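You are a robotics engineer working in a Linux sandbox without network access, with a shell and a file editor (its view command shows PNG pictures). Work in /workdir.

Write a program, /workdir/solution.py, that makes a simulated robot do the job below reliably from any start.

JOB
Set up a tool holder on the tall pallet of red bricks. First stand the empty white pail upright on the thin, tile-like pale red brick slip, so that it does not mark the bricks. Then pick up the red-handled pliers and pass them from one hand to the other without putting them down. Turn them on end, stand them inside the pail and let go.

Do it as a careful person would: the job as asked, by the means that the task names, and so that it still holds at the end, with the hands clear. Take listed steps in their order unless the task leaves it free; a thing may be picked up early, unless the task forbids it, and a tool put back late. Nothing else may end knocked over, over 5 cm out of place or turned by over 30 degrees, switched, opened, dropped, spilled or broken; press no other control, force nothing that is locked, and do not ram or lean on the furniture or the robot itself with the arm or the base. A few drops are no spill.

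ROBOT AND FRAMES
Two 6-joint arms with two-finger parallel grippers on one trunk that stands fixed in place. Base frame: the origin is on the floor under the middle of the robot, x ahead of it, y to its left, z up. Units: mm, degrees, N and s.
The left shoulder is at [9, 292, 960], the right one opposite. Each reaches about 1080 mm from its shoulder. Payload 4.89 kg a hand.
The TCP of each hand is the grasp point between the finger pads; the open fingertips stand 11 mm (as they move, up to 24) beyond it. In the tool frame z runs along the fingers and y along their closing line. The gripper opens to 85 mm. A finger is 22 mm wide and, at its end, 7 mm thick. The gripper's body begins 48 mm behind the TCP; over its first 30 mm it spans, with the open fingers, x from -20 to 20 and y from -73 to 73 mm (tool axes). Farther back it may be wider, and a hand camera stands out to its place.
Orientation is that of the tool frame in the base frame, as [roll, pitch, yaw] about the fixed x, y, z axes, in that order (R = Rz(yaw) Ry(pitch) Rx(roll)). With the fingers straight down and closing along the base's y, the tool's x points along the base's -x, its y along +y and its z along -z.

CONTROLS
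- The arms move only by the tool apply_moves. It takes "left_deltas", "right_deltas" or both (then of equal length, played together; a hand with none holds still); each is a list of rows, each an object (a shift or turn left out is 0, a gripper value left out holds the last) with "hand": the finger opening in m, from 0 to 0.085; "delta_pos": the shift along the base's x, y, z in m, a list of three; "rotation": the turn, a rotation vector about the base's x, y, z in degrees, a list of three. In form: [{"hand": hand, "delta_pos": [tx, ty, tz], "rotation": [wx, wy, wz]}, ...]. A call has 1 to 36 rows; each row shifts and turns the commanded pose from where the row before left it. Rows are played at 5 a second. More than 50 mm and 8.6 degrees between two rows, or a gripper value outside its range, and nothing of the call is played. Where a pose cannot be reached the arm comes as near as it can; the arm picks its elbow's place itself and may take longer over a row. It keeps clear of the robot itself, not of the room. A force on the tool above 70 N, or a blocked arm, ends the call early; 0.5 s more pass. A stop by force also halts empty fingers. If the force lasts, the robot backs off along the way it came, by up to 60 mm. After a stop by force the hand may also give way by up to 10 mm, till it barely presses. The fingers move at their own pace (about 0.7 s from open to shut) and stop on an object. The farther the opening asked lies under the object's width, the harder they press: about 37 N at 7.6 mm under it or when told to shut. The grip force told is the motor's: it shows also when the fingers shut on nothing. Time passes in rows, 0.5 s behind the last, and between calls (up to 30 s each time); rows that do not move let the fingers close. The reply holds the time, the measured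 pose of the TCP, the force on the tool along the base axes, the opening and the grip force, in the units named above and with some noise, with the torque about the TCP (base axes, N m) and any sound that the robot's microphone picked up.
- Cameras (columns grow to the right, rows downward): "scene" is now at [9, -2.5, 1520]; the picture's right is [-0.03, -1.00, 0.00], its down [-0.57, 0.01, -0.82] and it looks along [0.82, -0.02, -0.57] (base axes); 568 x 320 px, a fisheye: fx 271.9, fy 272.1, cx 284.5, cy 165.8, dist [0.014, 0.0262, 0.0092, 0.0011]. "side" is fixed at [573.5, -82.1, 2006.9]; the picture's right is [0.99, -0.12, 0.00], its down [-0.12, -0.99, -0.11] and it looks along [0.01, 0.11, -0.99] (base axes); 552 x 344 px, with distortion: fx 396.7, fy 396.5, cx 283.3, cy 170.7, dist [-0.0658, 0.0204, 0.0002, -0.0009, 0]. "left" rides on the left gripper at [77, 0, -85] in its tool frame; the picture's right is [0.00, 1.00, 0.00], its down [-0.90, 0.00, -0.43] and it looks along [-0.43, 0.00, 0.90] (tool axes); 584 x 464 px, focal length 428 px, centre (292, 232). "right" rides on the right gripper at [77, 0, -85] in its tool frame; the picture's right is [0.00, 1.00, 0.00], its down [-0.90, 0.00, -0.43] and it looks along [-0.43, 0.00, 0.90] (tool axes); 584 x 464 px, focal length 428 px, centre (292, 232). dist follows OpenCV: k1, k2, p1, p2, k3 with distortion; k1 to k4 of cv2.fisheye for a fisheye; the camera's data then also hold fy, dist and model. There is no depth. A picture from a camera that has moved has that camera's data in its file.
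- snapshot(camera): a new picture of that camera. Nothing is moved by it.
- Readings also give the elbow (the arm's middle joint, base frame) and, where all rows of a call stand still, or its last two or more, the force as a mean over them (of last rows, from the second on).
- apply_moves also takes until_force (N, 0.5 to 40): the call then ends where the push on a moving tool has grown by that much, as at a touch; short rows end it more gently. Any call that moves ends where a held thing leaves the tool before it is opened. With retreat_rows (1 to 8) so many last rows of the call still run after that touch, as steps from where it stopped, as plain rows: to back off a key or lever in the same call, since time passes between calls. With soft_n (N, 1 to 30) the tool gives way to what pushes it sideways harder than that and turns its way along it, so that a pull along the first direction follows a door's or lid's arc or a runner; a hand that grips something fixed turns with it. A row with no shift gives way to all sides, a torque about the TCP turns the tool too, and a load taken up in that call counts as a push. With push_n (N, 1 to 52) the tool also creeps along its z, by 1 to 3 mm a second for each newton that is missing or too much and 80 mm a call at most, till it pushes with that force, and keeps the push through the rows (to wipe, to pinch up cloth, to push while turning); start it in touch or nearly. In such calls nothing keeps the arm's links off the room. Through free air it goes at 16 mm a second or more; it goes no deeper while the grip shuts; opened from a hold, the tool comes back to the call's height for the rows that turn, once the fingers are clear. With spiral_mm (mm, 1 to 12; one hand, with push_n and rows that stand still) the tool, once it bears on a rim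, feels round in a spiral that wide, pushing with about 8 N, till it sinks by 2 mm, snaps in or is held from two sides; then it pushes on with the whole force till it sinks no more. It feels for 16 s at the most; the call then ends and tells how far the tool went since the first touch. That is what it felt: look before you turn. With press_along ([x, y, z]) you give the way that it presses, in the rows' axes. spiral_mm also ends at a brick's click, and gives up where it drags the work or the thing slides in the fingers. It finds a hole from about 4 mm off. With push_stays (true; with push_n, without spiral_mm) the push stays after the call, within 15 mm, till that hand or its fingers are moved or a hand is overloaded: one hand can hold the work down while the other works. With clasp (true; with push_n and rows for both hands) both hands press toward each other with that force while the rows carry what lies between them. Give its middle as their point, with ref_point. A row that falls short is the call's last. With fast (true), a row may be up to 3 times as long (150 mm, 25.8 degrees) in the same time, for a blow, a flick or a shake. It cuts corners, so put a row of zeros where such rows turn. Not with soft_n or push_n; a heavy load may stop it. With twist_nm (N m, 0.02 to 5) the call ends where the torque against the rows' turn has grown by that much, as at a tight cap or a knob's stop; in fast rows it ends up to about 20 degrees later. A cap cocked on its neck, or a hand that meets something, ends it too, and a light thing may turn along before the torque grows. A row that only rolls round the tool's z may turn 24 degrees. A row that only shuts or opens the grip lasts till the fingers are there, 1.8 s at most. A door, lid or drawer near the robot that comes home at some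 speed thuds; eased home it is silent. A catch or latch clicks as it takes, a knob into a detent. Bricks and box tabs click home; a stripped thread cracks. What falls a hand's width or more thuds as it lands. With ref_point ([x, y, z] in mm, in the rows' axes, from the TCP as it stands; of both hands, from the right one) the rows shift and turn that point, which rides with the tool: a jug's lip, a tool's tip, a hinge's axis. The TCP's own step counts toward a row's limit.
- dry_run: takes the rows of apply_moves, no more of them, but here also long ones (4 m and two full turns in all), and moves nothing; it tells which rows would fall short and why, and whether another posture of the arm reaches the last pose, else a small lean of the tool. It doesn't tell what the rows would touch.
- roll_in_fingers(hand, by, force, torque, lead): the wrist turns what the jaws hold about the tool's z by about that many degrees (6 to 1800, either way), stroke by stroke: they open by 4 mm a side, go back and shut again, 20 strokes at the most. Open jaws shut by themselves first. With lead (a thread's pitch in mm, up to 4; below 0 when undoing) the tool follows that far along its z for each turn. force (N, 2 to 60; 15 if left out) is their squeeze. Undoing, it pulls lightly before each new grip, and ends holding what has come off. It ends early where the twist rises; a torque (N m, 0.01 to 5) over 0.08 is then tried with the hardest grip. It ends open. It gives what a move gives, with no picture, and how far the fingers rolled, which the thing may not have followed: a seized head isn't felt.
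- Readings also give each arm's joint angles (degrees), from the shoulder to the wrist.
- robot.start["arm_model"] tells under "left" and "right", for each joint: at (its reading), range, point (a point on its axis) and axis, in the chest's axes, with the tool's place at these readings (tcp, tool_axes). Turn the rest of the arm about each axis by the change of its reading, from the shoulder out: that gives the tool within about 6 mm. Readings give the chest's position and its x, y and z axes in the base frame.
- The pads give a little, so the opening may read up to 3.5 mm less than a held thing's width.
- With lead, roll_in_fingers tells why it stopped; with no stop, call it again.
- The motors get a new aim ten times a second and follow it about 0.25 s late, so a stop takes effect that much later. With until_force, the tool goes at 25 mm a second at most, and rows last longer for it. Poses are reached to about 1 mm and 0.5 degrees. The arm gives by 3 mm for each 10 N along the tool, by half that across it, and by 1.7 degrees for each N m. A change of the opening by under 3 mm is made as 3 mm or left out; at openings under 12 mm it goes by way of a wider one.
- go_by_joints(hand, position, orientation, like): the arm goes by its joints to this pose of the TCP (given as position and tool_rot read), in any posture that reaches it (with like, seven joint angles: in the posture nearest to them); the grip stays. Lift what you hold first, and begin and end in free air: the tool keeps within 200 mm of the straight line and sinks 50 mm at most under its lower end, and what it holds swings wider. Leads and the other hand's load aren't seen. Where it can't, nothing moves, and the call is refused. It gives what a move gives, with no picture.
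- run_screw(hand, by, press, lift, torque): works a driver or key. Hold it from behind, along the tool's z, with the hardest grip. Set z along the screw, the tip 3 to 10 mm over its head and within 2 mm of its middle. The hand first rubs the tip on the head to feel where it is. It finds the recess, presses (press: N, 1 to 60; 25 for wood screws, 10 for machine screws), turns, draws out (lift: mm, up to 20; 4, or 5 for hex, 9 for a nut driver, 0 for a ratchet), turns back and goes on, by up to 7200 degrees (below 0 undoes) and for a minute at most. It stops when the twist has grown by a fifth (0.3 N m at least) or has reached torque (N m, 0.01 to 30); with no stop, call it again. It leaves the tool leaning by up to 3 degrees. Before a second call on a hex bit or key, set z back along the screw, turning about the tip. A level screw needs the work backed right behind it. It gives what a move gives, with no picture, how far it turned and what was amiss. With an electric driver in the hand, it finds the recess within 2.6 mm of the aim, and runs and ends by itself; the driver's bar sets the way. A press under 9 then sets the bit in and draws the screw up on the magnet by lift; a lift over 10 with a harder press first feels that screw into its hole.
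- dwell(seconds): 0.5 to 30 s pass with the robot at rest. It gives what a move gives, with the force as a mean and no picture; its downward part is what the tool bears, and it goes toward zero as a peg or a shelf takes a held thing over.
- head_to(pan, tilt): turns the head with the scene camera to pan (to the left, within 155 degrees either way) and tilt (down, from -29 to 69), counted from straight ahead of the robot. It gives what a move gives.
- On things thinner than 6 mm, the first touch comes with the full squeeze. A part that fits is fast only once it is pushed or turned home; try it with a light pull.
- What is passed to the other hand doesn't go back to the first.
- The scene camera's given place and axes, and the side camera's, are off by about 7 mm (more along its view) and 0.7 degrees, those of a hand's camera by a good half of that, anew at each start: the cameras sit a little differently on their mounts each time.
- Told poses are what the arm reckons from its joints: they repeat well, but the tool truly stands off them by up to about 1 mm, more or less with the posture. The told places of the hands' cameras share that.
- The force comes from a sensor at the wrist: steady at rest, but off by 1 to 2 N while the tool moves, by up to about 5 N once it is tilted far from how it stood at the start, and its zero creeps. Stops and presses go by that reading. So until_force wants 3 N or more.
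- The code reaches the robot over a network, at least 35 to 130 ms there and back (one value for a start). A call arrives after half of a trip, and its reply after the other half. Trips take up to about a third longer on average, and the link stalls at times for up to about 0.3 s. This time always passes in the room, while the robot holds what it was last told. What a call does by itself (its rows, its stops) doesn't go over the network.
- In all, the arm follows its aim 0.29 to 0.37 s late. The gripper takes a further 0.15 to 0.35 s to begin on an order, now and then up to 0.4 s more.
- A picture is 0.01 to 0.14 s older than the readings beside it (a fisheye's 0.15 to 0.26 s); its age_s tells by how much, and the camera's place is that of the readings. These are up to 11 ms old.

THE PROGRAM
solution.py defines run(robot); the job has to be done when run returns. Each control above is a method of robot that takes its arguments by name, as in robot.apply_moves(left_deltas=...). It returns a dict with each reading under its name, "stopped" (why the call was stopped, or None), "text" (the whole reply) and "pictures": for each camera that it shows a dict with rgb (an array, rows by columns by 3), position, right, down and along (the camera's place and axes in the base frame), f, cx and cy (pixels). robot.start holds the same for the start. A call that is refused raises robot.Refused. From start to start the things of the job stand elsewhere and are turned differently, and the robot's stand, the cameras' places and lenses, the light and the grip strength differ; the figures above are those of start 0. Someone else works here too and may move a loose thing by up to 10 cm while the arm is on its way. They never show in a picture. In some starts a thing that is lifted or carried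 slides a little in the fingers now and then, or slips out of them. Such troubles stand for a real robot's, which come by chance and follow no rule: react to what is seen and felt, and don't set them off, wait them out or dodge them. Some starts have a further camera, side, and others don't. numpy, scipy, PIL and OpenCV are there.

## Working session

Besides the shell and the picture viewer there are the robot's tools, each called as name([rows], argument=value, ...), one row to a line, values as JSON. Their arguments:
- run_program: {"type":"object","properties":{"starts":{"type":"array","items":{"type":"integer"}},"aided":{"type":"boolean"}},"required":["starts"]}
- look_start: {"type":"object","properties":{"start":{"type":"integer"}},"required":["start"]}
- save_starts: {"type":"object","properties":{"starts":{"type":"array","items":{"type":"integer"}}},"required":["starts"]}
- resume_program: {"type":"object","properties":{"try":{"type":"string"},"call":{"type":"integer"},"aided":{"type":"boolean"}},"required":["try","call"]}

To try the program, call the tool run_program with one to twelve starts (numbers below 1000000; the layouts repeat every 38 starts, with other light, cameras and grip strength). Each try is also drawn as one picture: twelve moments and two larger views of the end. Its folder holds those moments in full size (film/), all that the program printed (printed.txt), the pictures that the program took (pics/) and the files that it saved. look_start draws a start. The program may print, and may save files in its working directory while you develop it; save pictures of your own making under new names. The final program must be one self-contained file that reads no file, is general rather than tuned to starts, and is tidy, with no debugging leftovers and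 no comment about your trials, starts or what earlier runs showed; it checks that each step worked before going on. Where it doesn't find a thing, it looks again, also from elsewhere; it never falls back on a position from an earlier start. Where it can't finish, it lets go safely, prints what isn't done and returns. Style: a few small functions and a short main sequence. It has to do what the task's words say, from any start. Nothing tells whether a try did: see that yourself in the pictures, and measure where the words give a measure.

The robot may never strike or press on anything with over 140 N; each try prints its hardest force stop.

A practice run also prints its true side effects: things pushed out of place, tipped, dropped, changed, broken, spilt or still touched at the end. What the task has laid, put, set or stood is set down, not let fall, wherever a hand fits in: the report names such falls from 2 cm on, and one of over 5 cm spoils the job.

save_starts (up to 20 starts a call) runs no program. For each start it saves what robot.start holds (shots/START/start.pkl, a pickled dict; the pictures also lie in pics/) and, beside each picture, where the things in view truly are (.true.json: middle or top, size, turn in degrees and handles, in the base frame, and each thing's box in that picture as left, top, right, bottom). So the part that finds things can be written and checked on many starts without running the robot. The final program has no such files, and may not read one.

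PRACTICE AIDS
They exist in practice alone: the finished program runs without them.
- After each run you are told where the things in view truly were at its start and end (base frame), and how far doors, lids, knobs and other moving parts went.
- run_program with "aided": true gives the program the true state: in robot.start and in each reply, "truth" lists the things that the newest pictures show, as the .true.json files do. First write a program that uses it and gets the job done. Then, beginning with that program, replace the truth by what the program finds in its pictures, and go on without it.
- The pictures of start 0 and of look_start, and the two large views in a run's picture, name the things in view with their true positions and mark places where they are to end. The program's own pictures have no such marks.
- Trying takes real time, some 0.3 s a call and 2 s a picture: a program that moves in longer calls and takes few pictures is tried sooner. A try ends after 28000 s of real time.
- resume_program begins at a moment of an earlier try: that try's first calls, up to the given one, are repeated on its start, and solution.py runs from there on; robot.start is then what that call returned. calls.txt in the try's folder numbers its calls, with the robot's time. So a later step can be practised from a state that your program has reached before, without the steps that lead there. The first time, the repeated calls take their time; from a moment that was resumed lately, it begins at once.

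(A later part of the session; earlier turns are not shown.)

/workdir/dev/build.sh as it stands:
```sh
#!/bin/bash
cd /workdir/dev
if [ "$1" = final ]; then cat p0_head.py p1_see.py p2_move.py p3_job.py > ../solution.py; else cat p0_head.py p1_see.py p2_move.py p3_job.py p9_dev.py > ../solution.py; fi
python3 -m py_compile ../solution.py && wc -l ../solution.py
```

```bash
cd /workdir && cat dev/p3_job.py; cat dev/p9_dev.py; cat dev/lg.sh
```

```text
# ---------------------------------------------------------------- looking around

class Job:
    """The robot, its newest readings, and where the things were last seen."""

    def __init__(self, robot):
        self.robot, self.reading = robot, dict(robot.start)
        self.room = Room()
        self.arms = [Arm(self, "left"), Arm(self, "right")]
        self.slip = self.pail = self.pliers = self.brick_top = self.deck = None
        self.taker, self.pliers_stand = None, False

    def call(self, control, **arguments):
        try:
            reply = getattr(self.robot, control)(**arguments)
        except self.robot.Refused as refusal:
            raise Trouble(f"{control} was refused: {refusal}") from refusal
        self.reading.update(reply)
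        return reply

    def free_arms(self):
        return [arm for arm in self.arms if arm.thing is None]

    def holder(self, thing):
        return next((arm for arm in self.arms if arm.thing == thing), None)

    def overview(self, pan=0.0):
        """A picture from the head, with the empty hands out of the way."""
        for arm in self.free_arms():
            arm.park()
        if norm(np.subtract(self.reading["head pan, tilt"], [pan, 38])) > 2:
            self.call("head_to", pan=pan, tilt=38.0)
            self.call("dwell", seconds=0.5)
        picture = self.call("snapshot", camera="scene")["pictures"]["scene"]
        return View(picture, floor_grey(View(picture)))


def viewpoints(arm, target, distance, tilts):
    """Poses from which the hand's camera has the target above the fingers, each with its cost."""
    bearing = np.degrees(np.arctan2(*(target - arm.base)[1::-1]))
    for tilt, side, roll in product(tilts, (0, -35, 35, -70, 70), (0, -45, 45, -90, 90)):
        sight = shift(target) @ spin(Z, bearing + side) @ spin(Y, 180 - tilt) @ spin(Z, roll)
        pose = backed(sight, distance) @ spin(Y, 20) @ shift([-77, 0, 85])
        strain = arm.strain([pose])
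        if np.isfinite(strain) and (arm.other.thing is None or arm.gap_along([arm.solve(pose)])[0] > 25):
            yield strain + abs(tilt - tilts[0]) + 0.15 * abs(arm.solve(pose) - arm.joints).max(), arm, pose


def look_at(job, target, distance, tilts=(15, 30, 45, 55)):
    """A picture of a point, from the empty hand that gets there best."""
    options = (option for arm in job.free_arms() for option in viewpoints(arm, target, distance, tilts))
    arm, pose = cheapest(options, "look there")
    if arm.other.thing is None:
        arm.other.park()
    if arm.opening < 78:
        arm.set_opening(85)
    arm.travel(pose)
    return arm.view()


def search(job, name, find, last, hints, distance):
    """Finds a thing from close by: where it was last, where the head sees it, or in a sweep over the pallet."""
    def places():
        if last is not None:
            yield spot(last)
        for pan in (0, 20, -20):
            yield from hints(job.overview(pan))
        yield from (np.array([x, y, AREA[:, 2].mean()]) for y in (0, 200, -200, 400, -400) for x in (480, 680, 880))

    for place in places():
        try:
            view = look_at(job, place, distance)
            pose = find(view)
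            if pose is not None and norm(spot(pose) - place) > 70:
                view = look_at(job, spot(pose), distance)
                pose = find(view)
        except Trouble:
            continue
        if pose is not None:
            return pose, view
    raise Trouble(f"the {name} cannot be found")


def locate_slip(job):
    def hints(view):
        return [spot(pose) for pose in [find_slip(view)] + slip_guesses(view)[:1] if pose is not None]

    job.slip, _ = search(job, "brick slip", find_slip, job.slip, hints, 330)


def locate_pail(job):
    job.pail, view = search(job, "pail", find_pail, job.pail, lambda view: map(spot, pail_guesses(view)[:1]), 270)
    job.room.pail = job.pail
    job.room.chart_around(view, spot(job.pail), job.brick_top)


def locate_pliers(job):
    heights = job.brick_top + PLIERS_THICK / 2, job.deck + PLIERS_THICK / 2

    def hints(view):
        patches = sorted(red_patches(view, heights[0]), key=lambda patch: -job.room.height_at(patch).mean())
        return [view.at_height(patch.mean(0), height) for patch in patches[:2] for height in heights]

    job.pliers, _ = search(job, "pliers", lambda view: find_pliers(view, heights), job.pliers, hints, 270)


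def survey(job):
    """Finds the slip and the pail, and charts the bricks."""
    view = job.overview()
    locate_slip(job)
    job.brick_top = job.slip[2, 3] - SLIP_THICK
    job.deck = job.brick_top - BRICK_ON_EDGE
    job.room.chart(view, job.slip, job.deck)
    locate_pail(job)


def inspect(job):
    """Looks at the pail, at what shows of the slip under it, and for the pliers in it."""
    view = look_at(job, spot(job.pail) - 40 * Z, 340, (30, 20, 40, 50))
    pail, slip = find_pail(view, job.pail), fit_slip(view, job.slip, whole=False)
    if pail is None:
        locate_pail(job)
        view = look_at(job, spot(job.pail) - 40 * Z, 340, (30, 20, 40, 50))
        slip = fit_slip(view, job.slip, whole=False)
    else:
        job.pail = job.room.pail = pail
    if slip is not None:
        job.slip = slip
    elif abs(job.pail[2, 3] - on_slip(job)[2, 3]) > 9:
        locate_slip(job)
    job.pliers_stand = job.taker is not None and job.taker.thing is None and pliers_in_pail(view, job.pail)


# ---------------------------------------------------------------- the pail

def pail_grips():
    """Tool poses in the pail's frame that pinch its wall, each with its cost."""
    wall = shift([RIM_RADIUS - 2.8, 0, -28]) @ spin(Y, 180 + PAIL_TAPER)
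    return [(abs(lean), wall @ spin(Z, flip) @ spin(Y, lean)) for lean in (0, 15, -15, 30, -30) for flip in (90, -90)]


def on_slip(job):
    return shift(spot(job.slip) + PAIL_HEIGHT * Z)


def pail_is_on_slip(job):
    along, across, up = abs(apply(inv(job.slip), spot(job.pail)) - PAIL_HEIGHT * Z)
    return along < 25 and across < 4.5 and up < 9


def best_side(arm, pail, grip, top, near):
    """The side from which to hold a pail that stands there and is raised to top: its cost and its turn."""
    options = []
    for angle in range(0, 360, 15):
        pose = pail @ spin(Z, angle) @ grip
        strain = arm.strain([pose, lifted(pose, top - pail[2, 3]), backed(pose, 90)], PAIL_OPENING, with_pail=False)
        if np.isfinite(strain):
            options.append((2 * strain + 0.1 * abs(arm.solve(pose) - near).max(), angle))
    return min(options, default=(np.inf, 0))


def plan_pail(job):
    top = max(job.pail[2, 3], on_slip(job)[2, 3]) + PAIL_LIFT
    options = []
    for arm, (cost, grip) in product(job.free_arms(), pail_grips()):
        if cost < min(options, key=lambda option: option[0], default=(np.inf,))[0]:
            pick, angle = best_side(arm, job.pail, grip, top, arm.joints)
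            if np.isfinite(pick):
                place = best_side(arm, on_slip(job), grip, top, arm.solve(job.pail @ spin(Z, angle) @ grip))[0]
                options.append((cost + pick + place, arm, grip, spin(Z, angle) @ grip))
    return cheapest(options, "carry the pail to the slip")


def pick_up_pail(job):
    arm, grip, grasp = plan_pail(job)
    arm.other.park()
    arm.set_opening(PAIL_OPENING)
    arm.travel(backed(job.pail @ grasp, 90))
    seen = find_pail(arm.view(), job.pail, 0.45)
    if seen is None or norm(spot(seen) - spot(job.pail)) > 12:
        raise Trouble("the pail is no longer where it was")
    job.pail = job.room.pail = seen
    arm.slide(backed(seen @ grasp, 57))
    if arm.feel(seen @ grasp, 5.0) > 6:
        raise Trouble("the fingers met something at the pail")
    arm.take("pail", grip)
    job.room.pail = None
    arm.lift(max(on_slip(job)[2, 3] - seen[2, 3], 0) + PAIL_LIFT)


def set_down_pail(job, arm):
    goal = on_slip(job)
    cost, angle = best_side(arm, goal, arm.grip, goal[2, 3] + PAIL_LIFT, arm.joints)
    if not np.isfinite(cost):
        put_down(job, arm)
        raise Trouble("the slip is out of this hand's reach")
    goal = goal @ spin(Z, angle) @ arm.grip
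    arm.travel(lifted(goal, PAIL_LIFT))
    seen = fit_slip(arm.view(), job.slip, whole=False)
    if seen is None or norm(spot(seen) - spot(job.slip)) > 6:
        raise Trouble("the slip is no longer where it was")
    if not arm.feel(lifted(goal, -10)):
        arm.slide(lifted(goal, PAIL_LIFT))
        raise Trouble("the pail did not meet the slip")
    job.pail = job.room.pail = on_slip(job)
    arm.let_go(PAIL_OPENING, 90)
    inspect(job)


# ---------------------------------------------------------------- the pliers

def lying_grip(station, lean, flip):
    """Tool pose in the frame of lying pliers: across both handles, the pads' lowest corner at the station."""
    corner = shift([station, 0, 1 - PLIERS_THICK / 2]) @ spin(Y, 180 + lean)
    return corner @ shift([11 * np.sign(lean), 0, -tip_length(50)]) @ spin(Z, flip)


def end_grip(slant, roll):
    """Tool pose in the pliers' frame: across the ends of both handles, nearly from behind."""
    return spin(X, roll) @ shift(-66 * X) @ spin(Y, 90 + slant) @ spin(Z, 180)


def plan_pliers(job):
    """Hand, grip and grasp for lying pliers. A grasp may be skewed for reach: the fingers then turn them.

    They are taken by their middle, which leaves the ends free for the pass; after it, by their ends.
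    """
    flat = shift(spot(job.pliers)) @ spin(Z, heading(job.pliers))
    arms, station = (job.arms, -5) if job.taker is None else ([job.taker], -62)
    leans = (40, 50, 57, 30, 15, 0, -15, -30) if job.taker is None else (-50, -57, -40, -30)
    options = []
    for arm, lean, flip, skew in product(arms, leans, (0, 180), range(-30, 31, 5)):
        grip = lying_grip(station, lean, flip)
        grasp = shift(station * X) @ spin(Z, skew) @ shift(-station * X) @ grip
        pose = flat @ grasp
        strain = arm.strain([pose, lifted(pose, 25), backed(lifted(pose, 15), 70)], PLIERS_OPENING, pads=False)
        cost = 0.5 * strain + abs(skew) + 0.25 * abs(lean - leans[0]) + flip / 30 * np.sign(leans[0])
        options.append((cost, arm, grip, grasp))
    return cheapest(options, "reach the pliers")


def see_held_pliers(arm, views):
    """Measures how the pliers sit between the pads, and keeps that as the hand's grip."""
    guesses = (arm.pose @ spin(Y, droop) @ inv(arm.grip) for droop in (0, 25, -25, 50, -50))
    fits = (fit_pliers(views, guess, np.array([10, 3, 8, 6, 12, 5, 0.3]), 0.75)[0] for guess in guesses)
    for pose in (fit for fit in fits if fit is not None):
        x, _, z = apply(inv(arm.pose) @ pose, handle_balls()[0]).T
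        if arm.grips("pliers") and np.any((abs(x) < 14) & (abs(z - tip_length(arm.opening) + 18) < 22)):
            arm.grip = inv(pose) @ arm.pose
            return pose
    raise Trouble("the pliers do not show between the fingers")


def pick_up_pliers(job):
    locate_pliers(job)
    arm, grip, grasp = plan_pliers(job)
    arm.other.park()
    arm.set_opening(PLIERS_OPENING)
    arm.travel(backed(lifted(job.pliers @ grasp, 15), 70))
    seen = fit_pliers([arm.view()], job.pliers, np.array([8, 8, 8, 0.5, 0.5, 8, 1.0]))[0]
    if seen is None or norm(spot(seen) - spot(job.pliers)) > 12 or norm(turn_between(seen, job.pliers)) > 10:
        raise Trouble("the pliers are no longer where they were")
    goal = shift(spot(seen)) @ spin(Z, heading(seen)) @ grasp
    sink = (tip_length(50) - tip_length(PLIERS_OPENING)) * -goal[2, 2]
    arm.slide(lifted(goal, 18))
    short = arm.feel(lifted(goal, -14))
    if short > sink + 18:
        raise Trouble("the fingers met something at the pliers")
    arm.slide(lifted(arm.pose, sink + 0.5) if short else lifted(goal, -5))
    arm.take("pliers", grip)
    arm.lift(max(job.brick_top - seen[2, 3], 0) + 45)
    see_held_pliers(arm, [arm.view()])


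def meeting_places(job, giver):
    """Poses of the pliers for the pass, the best first: low, well within the bricks and away from the pail."""
    places, rings = [], np.vstack([circle(12) * radius for radius in (40, 80, 120)])
    for point in level_grid([500, -320], [901, 201], 40, job.brick_top).reshape(-1, 3):
        cost = (100 * np.mean(job.room.height_at(point + rings) < job.brick_top - 20)
                + 0.2 * max(150 - norm((point - spot(job.pail))[:2]), 0) + 0.02 * norm(point - spot(giver.pose)))
        places += [(cost + rise / 6 + abs(yaw - 90) / 6 + abs(dip - 10) / 5, *(point + rise * Z), yaw * giver.sign, dip)
                   for rise, yaw, dip in product((50, 80, 120, 170, 230), (60, 90, 120), (-10, 10, 25, 40))]
    return (shift(place[1:4]) @ spin(Z, place[4]) @ spin(Y, place[5]) for place in sorted(places))


def plan_pass(job, giver):
    taker, held = giver.other, carried(giver.grip, hand_balls(giver.opening))
    for slant, roll in ((20, 0), (35, 0), (0, 0), (20, 180), (35, 180)):
        grip = end_grip(slant, roll)
        if gap_between(carried(grip, hand_balls(PLIERS_OPENING)), held) < 0:
            continue
        for pliers in meeting_places(job, giver):
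            give, take = pliers @ giver.grip, pliers @ grip
            postures = giver.solve(give), taker.solve(take)
            if (all(joints is not None for joints in postures)
                    and job.room.clearance(carried(pliers, SHAPES["pliers"])) > 20
                    and taker.strain([take, backed(take, 70)]) < 14 and giver.strain([give, backed(give, 60)]) < 14
                    and gap_between(giver.shape(postures[0])[1][8:], taker.shape(postures[1])[1][8:]) > 10):
                return pliers, grip
    raise Trouble("there is no place for the hands to meet")


def pass_pliers(job, giver):
    taker = giver.other
    taker.park()
    pliers, grip = plan_pass(job, giver)
    giver.travel(pliers @ giver.grip)
    if norm(spot(see_held_pliers(giver, [giver.view()])) - spot(pliers)) > 5:
        giver.slide(pliers @ giver.grip)
    taker.set_opening(PLIERS_OPENING)
    taker.travel(backed(pliers @ grip, 70))
    job.pliers = see_held_pliers(giver, [giver.view(), taker.view()])
    if norm(spot(job.pliers) - spot(pliers)) > 20 or norm(turn_between(job.pliers, pliers)) > 15:
        raise Trouble("the pliers have turned in the fingers")
    taker.slide(backed(job.pliers @ grip, 45))
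    if taker.feel(job.pliers @ grip, 5.0) > 8:
        raise Trouble("the second hand met something at the pliers")
    taker.take("pliers", grip)
    see_held_pliers(taker, [taker.view()])
    job.taker = taker
    giver.let_go(PLIERS_OPENING, 60)
    giver.park()


def on_end(pail, side, roll, lean, foot, depth):
    """Pose of pliers that lean toward a side of the pail, their tip that far off its axis and under its rim."""
    return (pail @ spin(Z, side) @ shift([foot, 0, -depth]) @ spin(Y, 90 + lean) @ spin(X, roll)
            @ shift(-PLIERS_HALF * X))


def standing(pail, side, roll, lean):
    """Pose of pliers with their jaws on the pail's floor and their handles just short of its rim."""
    return on_end(pail, side, roll, lean, 49.0 - PAIL_DEPTH * np.tan(np.radians(lean)), PAIL_DEPTH)


def plan_standing(job, arm):
    """How the pliers are to stand, and their pose before they enter the pail."""
    for lean in (14, 19, 24):
        options = []
        for side, roll, more in product(range(0, 360, 15), (0, 180), (0, 15, 30)):
            entry = on_end(job.pail, side, roll, lean + more, 10, -30)
            start, end = entry @ arm.grip, standing(job.pail, side, roll, lean) @ arm.grip
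            strain = arm.strain([start, end, lifted(end, 40), backed(end, 55)], 70, pads=False)
            if np.isfinite(strain):
                effort = 0.1 * abs(arm.solve(start) - arm.joints).max()
                options.append((strain + effort + more / 3, (side, roll, lean), entry))
        if options:
            break
    return cheapest(options, "stand the pliers in the pail")


def lower_into_pail(arm, pliers):
    arm.slide(lifted(pliers @ arm.grip, 40), 15)
    see_held_pliers(arm, [arm.view()])
    arm.slide(lifted(pliers @ arm.grip, 22), 10)
    if not 0 < arm.feel(lifted(pliers @ arm.grip, -12)) < 30:
        raise Trouble("the pliers did not meet the floor of the pail")


def stand_pliers(job, arm):
    arm.other.park()
    see_held_pliers(arm, [arm.view()])
    way, entry = plan_standing(job, arm)
    arm.travel(entry @ arm.grip)
    view, pail = arm.view(), job.pail
    if norm(spot(see_held_pliers(arm, [view])) - spot(entry)) > 8:
        way, entry = plan_standing(job, arm)
        arm.travel(entry @ arm.grip)
        view = arm.view()
    seen = find_pail(view, pail, 0.4)
    if seen is None:
        inspect(job)
        arm.other.park()
        seen = job.pail
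    if norm(spot(seen) - spot(pail)) > 12:
        raise Trouble("the pail is no longer where it was")
    try:
        lower_into_pail(arm, standing(shift([*seen[:2, 3], pail[2, 3]]), *way))
    except Trouble:
        arm.slide(entry @ arm.grip, 15)
        raise
    job.pliers = None
    arm.let_go(85, 55)
    inspect(job)


def pliers_in_pail(view, pail):
    """Whether the picture shows the pliers on end, with their jaws down in the pail."""
    guesses = [standing(pail, side, 0, lean) for side in range(0, 360, 10) for lean in (10, 16, 24)]
    guesses.sort(key=lambda pose: -(redness(*view.colours(apply(pose, handle_balls()[0]))) > RED).mean())
    for guess in guesses[:4]:
        pose = fit_pliers([view], guess, np.array([3, 10, 10, 25, 6, 8, 0.5]), 0.35)[0]
        if pose is not None:
            tip = apply(inv(pail) @ pose, PLIERS_HALF * X)
            if norm(tip[:2]) < RIM_RADIUS and abs(tip[2] + PAIL_DEPTH) < 20 and pose[2, 0] < -0.7:
                return True
    return False


# ---------------------------------------------------------------- the job

def put_down(job, arm):
    """Lowers what a hand holds onto the pallet and lets go: the pail where it stood, the pliers on the bricks."""
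    giver = arm.other if arm is job.taker else arm
    places = ([lifted(job.pail, PAIL_LIFT) @ spin(Z, angle) for angle in range(0, 360, 15)]
              if arm.thing == "pail" else meeting_places(job, giver))
    poses = (place @ arm.grip for place in places)
    arm.travel(next((pose for pose in poses if arm.strain([pose, lifted(pose, -40)], 60) < 30), arm.pose))
    if not arm.feel(lifted(arm.pose, -260)):
        raise Trouble(f"there is nothing to set the {arm.thing} on")
    arm.let_go(PAIL_OPENING if arm.thing == "pail" else PLIERS_OPENING, 70)


def clear_hands(job):
    """Notes what has left the hands, and takes the empty ones out of the way."""
    job.call("dwell", seconds=1.0)
    if all(arm.thing == "pliers" and arm.grips("pliers") for arm in job.arms):
        loose = job.taker.other if job.taker else max(job.arms, key=lambda arm: -arm.grip[0, 3])
        loose.let_go(PLIERS_OPENING, 60)
    for arm in job.arms:
        if arm.thing is not None and arm.opening < 1.2:
            arm.thing = None
        if arm.thing is None:
            arm.withdraw()


def look_again(job):
    if job.holder("pail"):
        job.holder("pail").park()
        locate_slip(job)
    elif job.pail is not None:
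        inspect(job)


def next_step(job):
    """The step that is due, or None when the job is done."""
    if job.pail is None:
        return survey
    if job.holder("pail"):
        return lambda job: set_down_pail(job, job.holder("pail"))
    if not pail_is_on_slip(job) and not job.pliers_stand:
        return pick_up_pail
    if job.holder("pliers"):
        return lambda job: (stand_pliers if job.taker else pass_pliers)(job, job.holder("pliers"))
    return None if job.pliers_stand else pick_up_pliers


def finish(job):
    for arm in job.arms:
        try:
            if arm.thing is not None:
                put_down(job, arm)
            arm.park()
        except Trouble as trouble:
            print(f"While clearing the {arm.side} hand: {trouble}.")
    placed = job.pail is not None and pail_is_on_slip(job)
    undone = [step for step, done in (("standing the pail on the slip", placed), ("passing the pliers", job.taker),
                                      ("standing the pliers in the pail", job.pliers_stand)) if not done]
    print("Not done: " + "; ".join(undone) + "." if undone else "The pliers stand in the pail on the slip.")


def run(robot):
    job, troubles, upset = Job(robot), 0, False
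    for _ in range(30):
        try:
            if upset:
                clear_hands(job)
                look_again(job)
            step, upset = next_step(job), False
            if step is None:
                break
            step(job)
        except Trouble as trouble:
            print(f"Trouble: {trouble}.")
            troubles, upset = troubles + 1, True
            if troubles > 8:
                break
    finish(job)


# ================= development logging only =================
import time as _time, traceback as _tb, json as _json
np.set_printoptions(precision=1, suppress=True, linewidth=200)
_S = dict(truth={}, job=None, n=0, depth=0)
def _note(reply):
    for t in reply.get("truth") or []:
        if "centre" in t and t["name"] != "facing brick":
            _S["truth"][t["name"].split()[-1]] = t
def _true(name):
    t = _S["truth"].get(name)
    if t is None: return None
    c = np.array(t["centre"], float)
    if name == "pail": c = c + 60 * Z
    if name == "slip": c = c + 9 * Z
    if name == "pliers" and t["tilt"] < 30: c = c + 7.6 * spin(Z, t["yaw"])[:3, 1]
    return c, t["yaw"], t["tilt"]
def _fmt(name, pose):
    if pose is None: return "None"
    o = f"{spot(pose)} h{heading(pose):.1f} dip{np.degrees(np.arcsin(-pose[2,0])):.1f} tz{np.degrees(np.arccos(np.clip(pose[2,2],-1,1))):.1f}"
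    t = _true(name)
    return o + (f" | err {spot(pose)-t[0]} true yaw {t[1]} tilt {t[2]}" if t else "")
def _p(*a):
    with open("log.txt", "a") as f: print("  " * _S["depth"] + f"[{_S['job'].reading['time'] if _S['job'] else 0:5.1f} #{_S['n']}]", *a, file=f)
_call = Job.call
def _logged_call(self, control, **kw):
    _S["job"] = self
    r = _call(self, control, **kw); _S["n"] += 1; _note(r)
    if control == "apply_moves":
        side = "left" if "left_deltas" in kw else "right"; rows = kw[side + "_deltas"]
        if r["stopped"] or "hand" in rows[0] or "sound" in r["text"] or "until_force" in kw:
            _p(side, len(rows), rows[0].get("hand", ""), "p", r[side + "_position"], "w", r[side + "_grip_width"], "F", r[side + "_ft_force"], (r["stopped"] or "")[:110], [l for l in r["text"].splitlines() if "sound" in l] or "")
    if control == "snapshot" and r.get("truth"):
        with open("truth.jsonl", "a") as f: f.write(_json.dumps(dict(n=_S["n"], cam=kw["camera"], pos=list(map(float, r["pictures"][kw["camera"]]["position"])), truth=[t for t in r["truth"] if t["name"] != "facing brick"])) + "\n")
    return r
Job.call = _logged_call
def _wrap(fname, name=None, show=None):
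    f = globals().get(fname)
    if f is None: return
    def g(*a, **k):
        t = _time.time(); top = _S["depth"]
        inner = _S.get("inner")
        if name: _S["inner"] = True
        elif not show: _p(">", fname); _S["depth"] += 1
        try: r = f(*a, **k)
        except Trouble as e:
            _p("!! TROUBLE in", fname, e); raise
        finally: _S["depth"] = top; _S["inner"] = inner
        if name and not inner: _p(fname, _fmt(name, r[0] if isinstance(r, tuple) else r), f"misfit {r[1]:.2f}" if isinstance(r, tuple) else "", f"({_time.time()-t:.1f}s)")
        if show: _p(fname, show(r), f"({_time.time()-t:.1f}s)")
        return r
    globals()[fname] = g
def _g(T): return f"{spot(T)} z{T[:3,2].round(2).tolist()} x{T[:3,0].round(2).tolist()}"
for _n in ("find_slip", "fit_slip"): _wrap(_n, "slip")
for _n in ("find_pail", "fit_pail"): _wrap(_n, "pail")
for _n in ("find_pliers", "fit_pliers"): _wrap(_n, "pliers")
for _n in "survey locate_slip locate_pail locate_pliers pick_up_pail set_down_pail inspect pick_up_pliers pass_pliers stand_pliers clear_hands look_again put_down".split(): _wrap(_n)
_wrap("plan_pail", show=lambda r: r[0].side + " " + _g(r[2]))
_wrap("plan_pliers", show=lambda r: r[0].side + " " + _g(r[2]))
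_wrap("plan_pass", show=lambda r: _g(r[0]) + " grip " + _g(r[1]))
_wrap("plan_standing", show=lambda r: str(r[0]) + _g(r[1]))
_wrap("pliers_in_pail", show=str)
_wrap("see_held_pliers", show=lambda r: "grip " + " ".join(_g(a.grip) for a in _S["job"].arms if a.thing))
_run = run
def run(robot):
    _note(robot.start); t = _time.time()
    try: _run(robot)
    except Exception: print(_tb.format_exc())
    _p("END", f"{_time.time()-t:.0f}s real", {k: (v["centre"], v["yaw"], v["tilt"]) for k, v in _S["truth"].items()})
#!/bin/bash
# lg.sh folder from to (robot seconds)
awk -v a=${2:-0} -v b=${3:-9999} '{t=$0; sub(/^ *\[ */,"",t); t=t+0; if (t>=a && t<=b) print}' $1/log.txt | sed -E 's/ h0.0 dip-0.0 tz0.0//; s/ dip-0.0 tz0.0//; s/^ +//; s/ +/ /g; s/\([0-9.]+s\)//; s/: the force on the tool changed by as much.*/ TOUCH/; s/true yaw/ty/' | cut -c1-${4:-200}
```

```bash
cd /workdir && dev/build.sh
```

```text
1197 ../solution.py
```

run_program(starts=[2014,2053,2092,2131,2170,2209,2248,2287,2326,2365,2404,2443], aided=true)

```text
start 2014: the program ran to its end; ended at 227 s after 115 calls; force stops 0; side effects: none; picture: runs/007_start2014/film.png
truly, at the start (base frame, mm): gravel pail middle [436.0, 104.0, 1005.0], turned 176.0 degrees; brick slip middle [655.0, -113.0, 1066.0], turned 153.0 degrees; pliers middle [871.0, 6.0, 1065.0], turned 91.0 degrees; gravel pail top [436.0, 104.0, 949.0], turned 176.0 degrees; facing brick middle [653.0, -283.0, 1085.0], turned -177.0 degrees; facing brick middle [649.0, -156.0, 1001.0], turned -179.0 degrees; facing brick middle [651.0, -90.0, 1001.0], turned -179.0 degrees; facing brick middle [652.0, -222.0, 1001.0], turned -179.0 degrees; facing brick middle [646.0, -24.0, 1000.0], turned -179.0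 degrees; facing brick middle [650.0, -288.0, 1001.0], turned -179.0 degrees; facing brick middle [648.0, 42.0, 1000.0], turned -179.0 degrees
truly, at the end (base frame, mm): gravel pail middle [658.0, -109.0, 1135.0], turned 134.0 degrees; brick slip middle [655.0, -113.0, 1066.0], turned 153.0 degrees; pliers middle [828.0, -88.0, 1063.0], turned 90.0 degrees; gravel pail top [658.0, -109.0, 1079.0], turned 134.0 degrees; facing brick middle [653.0, -283.0, 1085.0], turned -177.0 degrees; facing brick middle [652.0, -354.0, 1000.0], turned -179.0 degrees; facing brick middle [656.0, -420.0, 1001.0], turned -179.0 degrees; facing brick middle [654.0, -486.0, 1001.0], turned -179.0 degrees; facing brick middle [650.0, -288.0, 1001.0], turned -179.0 degrees
Trouble: the right hand has no free way to its goal.
Trouble: the right hand has no free way to its goal.
Trouble: the right hand has no free way to its goal.
Trouble: the right hand has no free way to its goal.
Trouble: the right hand has no free way to its goal.
Trouble: the right hand has no free way to its goal.
Trouble: the right hand has no free way to its goal.
Trouble: the right hand has no free way to its goal.
Trouble: the right hand has no free way to its goal.
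Not done: standing the pliers in the pail.

start 2053: the program ran to its end; ended at 1285 s after 734 calls; force stops 0; side effects: none; picture: runs/007_start2053/film.png
truly, at the start (base frame, mm): gravel pail middle [634.0, 154.0, 1005.0], turned 4.0 degrees; brick slip middle [635.0, -117.0, 1066.0], turned 155.0 degrees; pliers middle [846.0, 11.0, 1065.0], turned 93.0 degrees; gravel pail top [634.0, 154.0, 949.0], turned 4.0 degrees; facing brick middle [639.0, -287.0, 1085.0], turned -175.0 degrees; facing brick middle [629.0, -94.0, 1001.0], turned -177.0 degrees; facing brick middle [622.0, -28.0, 1000.0], turned -177.0 degrees; facing brick middle [630.0, -160.0, 1001.0], turned -177.0 degrees; facing brick middle [622.0, 38.0, 1000.0], turned -177.0 degrees; facing brick middle [635.0, -226.0, 1001.0], turned -177.0 degrees; facing brick middle [636.0, -292.0, 1001.0], turned -177.0 degrees
truly, at the end (base frame, mm): gravel pail middle [634.0, -118.0, 1135.0], turned -30.0 degrees; brick slip middle [635.0, -117.0, 1066.0], turned 155.0 degrees; pliers middle [590.0, -108.0, 1163.0], turned -7.0 degrees; gravel pail top [634.0, -118.0, 1079.0], turned -30.0 degrees; facing brick middle [639.0, -287.0, 1085.0], turned -175.0 degrees; facing brick middle [640.0, -357.0, 1000.0], turned -177.0 degrees; facing brick middle [647.0, -424.0, 1001.0], turned -177.0 degrees; facing brick middle [636.0, -292.0, 1001.0], turned -177.0 degrees; facing brick middle [647.0, -489.0, 1001.0], turned -177.0 degrees
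Trouble: the pliers cannot be found.
Trouble: the pliers cannot be found.
Trouble: the pliers cannot be found.
Trouble: the pliers cannot be found.
Trouble: the pliers cannot be found.
Trouble: the pliers cannot be found.
Trouble: the pliers cannot be found.
Trouble: the pliers cannot be found.
Trouble: the pliers cannot be found.
Not done: standing the pliers in the pail.

start 2092: the program ran to its end; ended at 1656 s after 607 calls; force stops 0; side effects: gravel pail tipped; picture: runs/007_start2092/film.png
truly, at the start (base frame, mm): gravel pail middle [664.0, 68.0, 1005.0], turned 110.0 degrees; brick slip middle [638.0, -227.0, 1066.0], turned 147.0 degrees; pliers middle [866.0, -131.0, 1065.0], turned 85.0 degrees; gravel pail top [664.0, 68.0, 949.0], turned 110.0 degrees; facing brick middle [639.0, -138.0, 1000.0], turned 175.0 degrees; facing brick middle [636.0, -204.0, 1001.0], turned 175.0 degrees; facing brick middle [627.0, -270.0, 1001.0], turned 175.0 degrees; facing brick middle [618.0, -396.0, 1085.0], turned 177.0 degrees; facing brick middle [648.0, -72.0, 1000.0], turned 175.0 degrees; facing brick middle [623.0, -335.0, 1001.0], turned 175.0 degrees
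truly, at the end (base frame, mm): gravel pail middle [744.0, -203.0, 1134.0], turned 114.0 degrees; brick slip middle [638.0, -227.0, 1066.0], turned 147.0 degrees; pliers middle [782.0, -191.0, 1076.0], turned -175.0 degrees; gravel pail top [690.0, -217.0, 1143.0], turned 114.0 degrees; facing brick middle [618.0, -396.0, 1085.0], turned 177.0 degrees; facing brick middle [615.0, -401.0, 1001.0], turned 175.0 degrees; facing brick middle [609.0, -466.0, 1000.0], turned 175.0 degrees; facing brick middle [623.0, -335.0, 1001.0], turned 175.0 degrees; facing brick middle [607.0, -533.0, 1001.0], turned 175.0 degrees; facing brick middle [627.0, -270.0, 1001.0], turned 175.0 degrees; facing brick middle [597.0, -598.0, 1001.0], turned 175.0 degrees
Trouble: the pliers cannot be found.
Trouble: the pail cannot be found.
Trouble: the pail cannot be found.
Trouble: the pail cannot be found.
Trouble: the pail cannot be found.
Trouble: the pail cannot be found.
Trouble: the pail cannot be found.
Trouble: the pail cannot be found.
Trouble: the pail cannot be found.
Not done: standing the pliers in the pail.

start 2131: the program ran to its end; ended at 441 s after 207 calls; force stops 0; side effects: gravel pail tipped; hire pliers on the floor; picture: runs/007_start2131/film.png
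truly, at the start (base frame, mm): gravel pail middle [465.0, 74.0, 1005.0], turned 157.0 degrees; brick slip middle [693.0, -131.0, 1066.0], turned 157.0 degrees; pliers middle [898.0, 5.0, 1065.0], turned 95.0 degrees; gravel pail top [465.0, 74.0, 949.0], turned 157.0 degrees; facing brick middle [704.0, -301.0, 1085.0], turned -173.0 degrees
truly, at the end (base frame, mm): gravel pail middle [405.0, -564.0, 63.0], turned 177.0 degrees; brick slip middle [693.0, -131.0, 1066.0], turned 157.0 degrees; pliers middle [315.0, -634.0, 8.0], turned 156.0 degrees; gravel pail top [413.0, -509.0, 58.0], turned 177.0 degrees; facing brick middle [704.0, -301.0, 1085.0], turned -173.0 degrees
Trouble: the pliers cannot be found.
Trouble: there is no way to carry the pail to the slip.
Trouble: there is no way to carry the pail to the slip.
Trouble: there is no way to carry the pail to the slip.
Trouble: there is no way to carry the pail to the slip.
Trouble: there is no way to carry the pail to the slip.
Trouble: there is no way to carry the pail to the slip.
Trouble: there is no way to carry the pail to the slip.
Trouble: there is no way to carry the pail to the slip.
Not done: standing the pail on the slip; standing the pliers in the pail.

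start 2170: the program ran to its end; ended at 133 s after 68 calls; force stops 0; side effects: none; picture: runs/007_start2170/film.png
truly, at the start (base frame, mm): gravel pail middle [421.0, 116.0, 1005.0], turned 174.0 degrees; brick slip middle [625.0, -181.0, 1066.0], turned 150.0 degrees; pliers middle [847.0, -73.0, 1065.0], turned 88.0 degrees; gravel pail top [421.0, 116.0, 949.0], turned 174.0 degrees; facing brick middle [626.0, -26.0, 1000.0], turned 178.0 degrees; facing brick middle [614.0, -351.0, 1085.0], turned 180.0 degrees; facing brick middle [622.0, -158.0, 1001.0], turned 178.0 degrees; facing brick middle [620.0, -92.0, 1000.0], turned 178.0 degrees; facing brick middle [616.0, -224.0, 1001.0], turned 178.0 degrees; facing brick middle [616.0, -290.0, 1001.0], turned 178.0 degrees
truly, at the end (base frame, mm): gravel pail middle [623.0, -181.0, 1135.0], turned 119.0 degrees; brick slip middle [625.0, -181.0, 1066.0], turned 150.0 degrees; pliers middle [583.0, -162.0, 1163.0], turned -35.0 degrees; gravel pail top [623.0, -181.0, 1079.0], turned 119.0 degrees; facing brick middle [614.0, -351.0, 1085.0], turned 180.0 degrees; facing brick middle [609.0, -421.0, 1000.0], turned 178.0 degrees; facing brick middle [611.0, -356.0, 1001.0], turned 178.0 degrees; facing brick middle [610.0, -488.0, 1001.0], turned 178.0 degrees; facing brick middle [616.0, -290.0, 1001.0], turned 178.0 degrees; facing brick middle [604.0, -553.0, 1001.0], turned 178.0 degrees; facing brick middle [616.0, -224.0, 1001.0], turned 178.0 degrees
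The pliers stand in the pail on the slip.

start 2209: the program ran to its end; ended at 1036 s after 574 calls; force stops 0; side effects: none; picture: runs/007_start2209/film.png
truly, at the start (base frame, mm): gravel pail middle [519.0, 141.0, 1005.0], turned -91.0 degrees; brick slip middle [664.0, -160.0, 1066.0], turned 146.0 degrees; pliers middle [892.0, -68.0, 1065.0], turned 84.0 degrees; gravel pail top [519.0, 141.0, 949.0], turned -91.0 degrees; facing brick middle [641.0, -329.0, 1085.0], turned 176.0 degrees; facing brick middle [675.0, -5.0, 1000.0], turned 174.0 degrees; facing brick middle [652.0, -202.0, 1001.0], turned 174.0 degrees; facing brick middle [662.0, -137.0, 1001.0], turned 174.0 degrees
truly, at the end (base frame, mm): gravel pail middle [661.0, -161.0, 1135.0], turned -132.0 degrees; brick slip middle [664.0, -160.0, 1066.0], turned 146.0 degrees; pliers middle [618.0, -146.0, 1163.0], turned -22.0 degrees; gravel pail top [661.0, -161.0, 1079.0], turned -132.0 degrees; facing brick middle [641.0, -329.0, 1085.0], turned 176.0 degrees; facing brick middle [631.0, -399.0, 1000.0], turned 174.0 degrees; facing brick middle [628.0, -465.0, 1001.0], turned 174.0 degrees; facing brick middle [637.0, -334.0, 1001.0], turned 174.0 degrees; facing brick middle [617.0, -530.0, 1001.0], turned 174.0 degrees; facing brick middle [647.0, -268.0, 1001.0], turned 174.0 degrees; facing brick middle [613.0, -597.0, 1001.0], turned 174.0 degrees
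Trouble: the pail is no longer where it was.
Trouble: the pliers cannot be found.
Trouble: the pliers cannot be found.
Trouble: the pliers cannot be found.
Trouble: the pliers cannot be found.
Trouble: the pliers cannot be found.
Trouble: the pliers cannot be found.
Trouble: the pliers cannot be found.
Trouble: the pliers cannot be found.
Not done: standing the pliers in the pail.

start 2248: the program ran to its end; ended at 1428 s after 736 calls; force stops 0; side effects: none; picture: runs/007_start2248/film.png
truly, at the start (base frame, mm): gravel pail middle [436.0, 121.0, 1005.0], turned 165.0 degrees; brick slip middle [638.0, -151.0, 1066.0], turned 152.0 degrees; pliers middle [856.0, -35.0, 1065.0], turned 90.0 degrees; gravel pail top [436.0, 121.0, 949.0], turned 165.0 degrees; facing brick middle [633.0, -321.0, 1085.0], turned -178.0 degrees; facing brick middle [634.0, 5.0, 1000.0], turned -180.0 degrees; facing brick middle [634.0, -127.0, 1001.0], turned 180.0 degrees; facing brick middle [631.0, -194.0, 1001.0], turned 180.0 degrees; facing brick middle [630.0, -62.0, 1000.0], turned -180.0 degrees; facing brick middle [632.0, -260.0, 1001.0], turned 180.0 degrees
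truly, at the end (base frame, mm): gravel pail middle [639.0, -152.0, 1135.0], turned 118.0 degrees; brick slip middle [638.0, -151.0, 1066.0], turned 152.0 degrees; pliers middle [599.0, -133.0, 1162.0], turned -32.0 degrees; gravel pail top [639.0, -152.0, 1079.0], turned 118.0 degrees; facing brick middle [633.0, -321.0, 1085.0], turned -178.0 degrees; facing brick middle [630.0, -391.0, 1000.0], turned 180.0 degrees; facing brick middle [633.0, -458.0, 1001.0], turned 180.0 degrees; facing brick middle [630.0, -326.0, 1001.0], turned 180.0 degrees; facing brick middle [630.0, -523.0, 1001.0], turned 180.0 degrees; facing brick middle [632.0, -260.0, 1001.0], turned 180.0 degrees
Trouble: the pliers cannot be found.
Trouble: the pliers cannot be found.
Trouble: the pliers cannot be found.
Trouble: the pliers cannot be found.
Trouble: the pliers cannot be found.
Trouble: the pliers cannot be found.
Trouble: the pliers cannot be found.
Trouble: the pliers cannot be found.
Trouble: the pliers cannot be found.
Not done: standing the pliers in the pail.

start 2287: the program ran to its end; ended at 1093 s after 612 calls; force stops 0; side effects: none; picture: runs/007_start2287/film.png
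truly, at the start (base frame, mm): gravel pail middle [476.0, 182.0, 1005.0], turned -86.0 degrees; brick slip middle [678.0, -111.0, 1066.0], turned 150.0 degrees; pliers middle [899.0, 0.0, 1065.0], turned 89.0 degrees; gravel pail top [476.0, 182.0, 949.0], turned -86.0 degrees; facing brick middle [669.0, -281.0, 1085.0], turned -180.0 degrees; facing brick middle [675.0, -87.0, 1001.0], turned 178.0 degrees; facing brick middle [670.0, -153.0, 1001.0], turned 179.0 degrees; facing brick middle [673.0, -22.0, 1000.0], turned 179.0 degrees; facing brick middle [670.0, -219.0, 1001.0], turned 179.0 degrees; facing brick middle [678.0, 45.0, 1000.0], turned 179.0 degrees
truly, at the end (base frame, mm): gravel pail middle [675.0, -108.0, 1135.0], turned -129.0 degrees; brick slip middle [678.0, -111.0, 1066.0], turned 150.0 degrees; pliers middle [667.0, -95.0, 1146.0], turned 0.0 degrees; gravel pail top [675.0, -108.0, 1079.0], turned -129.0 degrees; facing brick middle [669.0, -281.0, 1085.0], turned -180.0 degrees; facing brick middle [666.0, -418.0, 1001.0], turned 178.0 degrees; facing brick middle [665.0, -351.0, 1000.0], turned 178.0 degrees; facing brick middle [661.0, -483.0, 1001.0], turned 178.0 degrees
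Trouble: the pliers cannot be found.
Trouble: the pliers cannot be found.
Trouble: the pliers cannot be found.
Trouble: the pliers cannot be found.
Trouble: the pliers cannot be found.
Trouble: the pliers cannot be found.
Trouble: the pliers cannot be found.
Trouble: the pliers cannot be found.
Trouble: the pliers cannot be found.
Not done: standing the pliers in the pail.

start 2326: the program ran to its end; ended at 740 s after 381 calls; force stops 0; side effects: none; picture: runs/007_start2326/film.png
truly, at the start (base frame, mm): gravel pail middle [660.0, 105.0, 1005.0], turned 158.0 degrees; brick slip middle [671.0, -201.0, 1066.0], turned 148.0 degrees; pliers middle [895.0, -100.0, 1065.0], turned 86.0 degrees; gravel pail top [660.0, 105.0, 949.0], turned 158.0 degrees; facing brick middle [669.0, -112.0, 1000.0], turned 176.0 degrees; facing brick middle [668.0, -178.0, 1001.0], turned 176.0 degrees; facing brick middle [660.0, -244.0, 1001.0], turned 176.0 degrees; facing brick middle [655.0, -371.0, 1085.0], turned 178.0 degrees; facing brick middle [676.0, -46.0, 1000.0], turned 176.0 degrees; facing brick middle [658.0, -309.0, 1001.0], turned 176.0 degrees
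truly, at the end (base frame, mm): gravel pail middle [673.0, -199.0, 1135.0], turned 115.0 degrees; brick slip middle [671.0, -201.0, 1066.0], turned 148.0 degrees; pliers middle [692.0, -176.0, 1156.0], turned -158.0 degrees; gravel pail top [673.0, -199.0, 1079.0], turned 115.0 degrees; facing brick middle [655.0, -371.0, 1085.0], turned 178.0 degrees; facing brick middle [647.0, -441.0, 1000.0], turned 176.0 degrees; facing brick middle [651.0, -376.0, 1001.0], turned 176.0 degrees; facing brick middle [646.0, -507.0, 1001.0], turned 176.0 degrees; facing brick middle [658.0, -309.0, 1001.0], turned 176.0 degrees
Trouble: the pliers cannot be found.
Trouble: the pliers cannot be found.
Trouble: the pliers cannot be found.
Trouble: the pliers cannot be found.
Trouble: the pliers cannot be found.
The pliers stand in the pail on the slip.

start 2365: the program ran to its end; ended at 247 s after 129 calls; force stops 0; side effects: none; picture: runs/007_start2365/film.png
truly, at the start (base frame, mm): gravel pail middle [461.0, 130.0, 1005.0], turned -80.0 degrees; brick slip middle [651.0, -161.0, 1066.0], turned 148.0 degrees; pliers middle [876.0, -60.0, 1065.0], turned 86.0 degrees; gravel pail top [461.0, 130.0, 949.0], turned -80.0 degrees; facing brick middle [635.0, -330.0, 1085.0], turned 178.0 degrees; facing brick middle [658.0, -5.0, 1000.0], turned 176.0 degrees; facing brick middle [641.0, -203.0, 1001.0], turned 176.0 degrees; facing brick middle [649.0, -137.0, 1001.0], turned 176.0 degrees; facing brick middle [649.0, -71.0, 1000.0], turned 176.0 degrees; facing brick middle [639.0, -269.0, 1001.0], turned 176.0 degrees
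truly, at the end (base frame, mm): gravel pail middle [648.0, -158.0, 1135.0], turned -122.0 degrees; brick slip middle [651.0, -161.0, 1066.0], turned 148.0 degrees; pliers middle [610.0, -148.0, 1160.0], turned -45.0 degrees; gravel pail top [648.0, -158.0, 1079.0], turned -122.0 degrees; facing brick middle [635.0, -330.0, 1085.0], turned 178.0 degrees; facing brick middle [628.0, -400.0, 1000.0], turned 176.0 degrees; facing brick middle [626.0, -467.0, 1001.0], turned 176.0 degrees; facing brick middle [632.0, -335.0, 1001.0], turned 176.0 degrees; facing brick middle [618.0, -532.0, 1001.0], turned 176.0 degrees; facing brick middle [639.0, -269.0, 1001.0], turned 176.0 degrees
Trouble: the pliers cannot be found.
The pliers stand in the pail on the slip.

start 2404: the program ran to its end; ended at 1192 s after 648 calls; force stops 0; side effects: none; picture: runs/007_start2404/film.png
truly, at the start (base frame, mm): gravel pail middle [610.0, 27.0, 1005.0], turned 63.0 degrees; brick slip middle [838.0, -182.0, 1066.0], turned -166.0 degrees; pliers middle [923.0, 49.0, 1065.0], turned 132.0 degrees; gravel pail top [610.0, 27.0, 949.0], turned 63.0 degrees; facing brick middle [731.0, -69.0, 1000.0], turned -138.0 degrees
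truly, at the end (base frame, mm): gravel pail middle [836.0, -180.0, 1135.0], turned 79.0 degrees; brick slip middle [838.0, -182.0, 1066.0], turned -166.0 degrees; pliers middle [792.0, -167.0, 1163.0], turned -12.0 degrees; gravel pail top [837.0, -180.0, 1079.0], turned 79.0 degrees
Trouble: the pliers cannot be found.
Trouble: the pliers cannot be found.
Trouble: the pliers cannot be found.
Trouble: the pliers cannot be found.
Trouble: the pliers cannot be found.
Trouble: the pliers cannot be found.
Trouble: the pliers cannot be found.
Trouble: the pliers cannot be found.
Trouble: the pliers cannot be found.
Not done: standing the pliers in the pail.

start 2443: the program ran to its end; ended at 1619 s after 572 calls; force stops 0; side effects: gravel pail tipped; picture: runs/007_start2443/film.png
truly, at the start (base frame, mm): gravel pail middle [493.0, 131.0, 1005.0], turned 37.0 degrees; brick slip middle [677.0, -138.0, 1066.0], turned 153.0 degrees; pliers middle [892.0, -18.0, 1065.0], turned 91.0 degrees; gravel pail top [493.0, 131.0, 949.0], turned 37.0 degrees; facing brick middle [675.0, -308.0, 1085.0], turned -177.0 degrees; facing brick middle [670.0, -181.0, 1001.0], turned -179.0 degrees; facing brick middle [672.0, -115.0, 1001.0], turned -179.0 degrees; facing brick middle [667.0, -49.0, 1000.0], turned -179.0 degrees; facing brick middle [673.0, -247.0, 1001.0], turned -179.0 degrees
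truly, at the end (base frame, mm): gravel pail middle [-408.0, -658.0, 63.0], turned -97.0 degrees; brick slip middle [677.0, -138.0, 1066.0], turned 153.0 degrees; pliers middle [435.0, -87.0, 953.0], turned 175.0 degrees; gravel pail top [-369.0, -618.0, 58.0], turned -97.0 degrees; facing brick middle [675.0, -308.0, 1085.0], turned -177.0 degrees; facing brick middle [673.0, -379.0, 1000.0], turned -179.0 degrees; facing brick middle [678.0, -445.0, 1001.0], turned -179.0 degrees; facing brick middle [672.0, -314.0, 1001.0], turned -179.0 degrees
Trouble: there is no way to reach the pliers.
Trouble: the pail cannot be found.
Trouble: the pail cannot be found.
Trouble: the pail cannot be found.
Trouble: the pail cannot be found.
Trouble: the pail cannot be found.
Trouble: the pail cannot be found.
Trouble: the pail cannot be found.
Trouble: the pail cannot be found.
Not done: standing the pliers in the pail.
```

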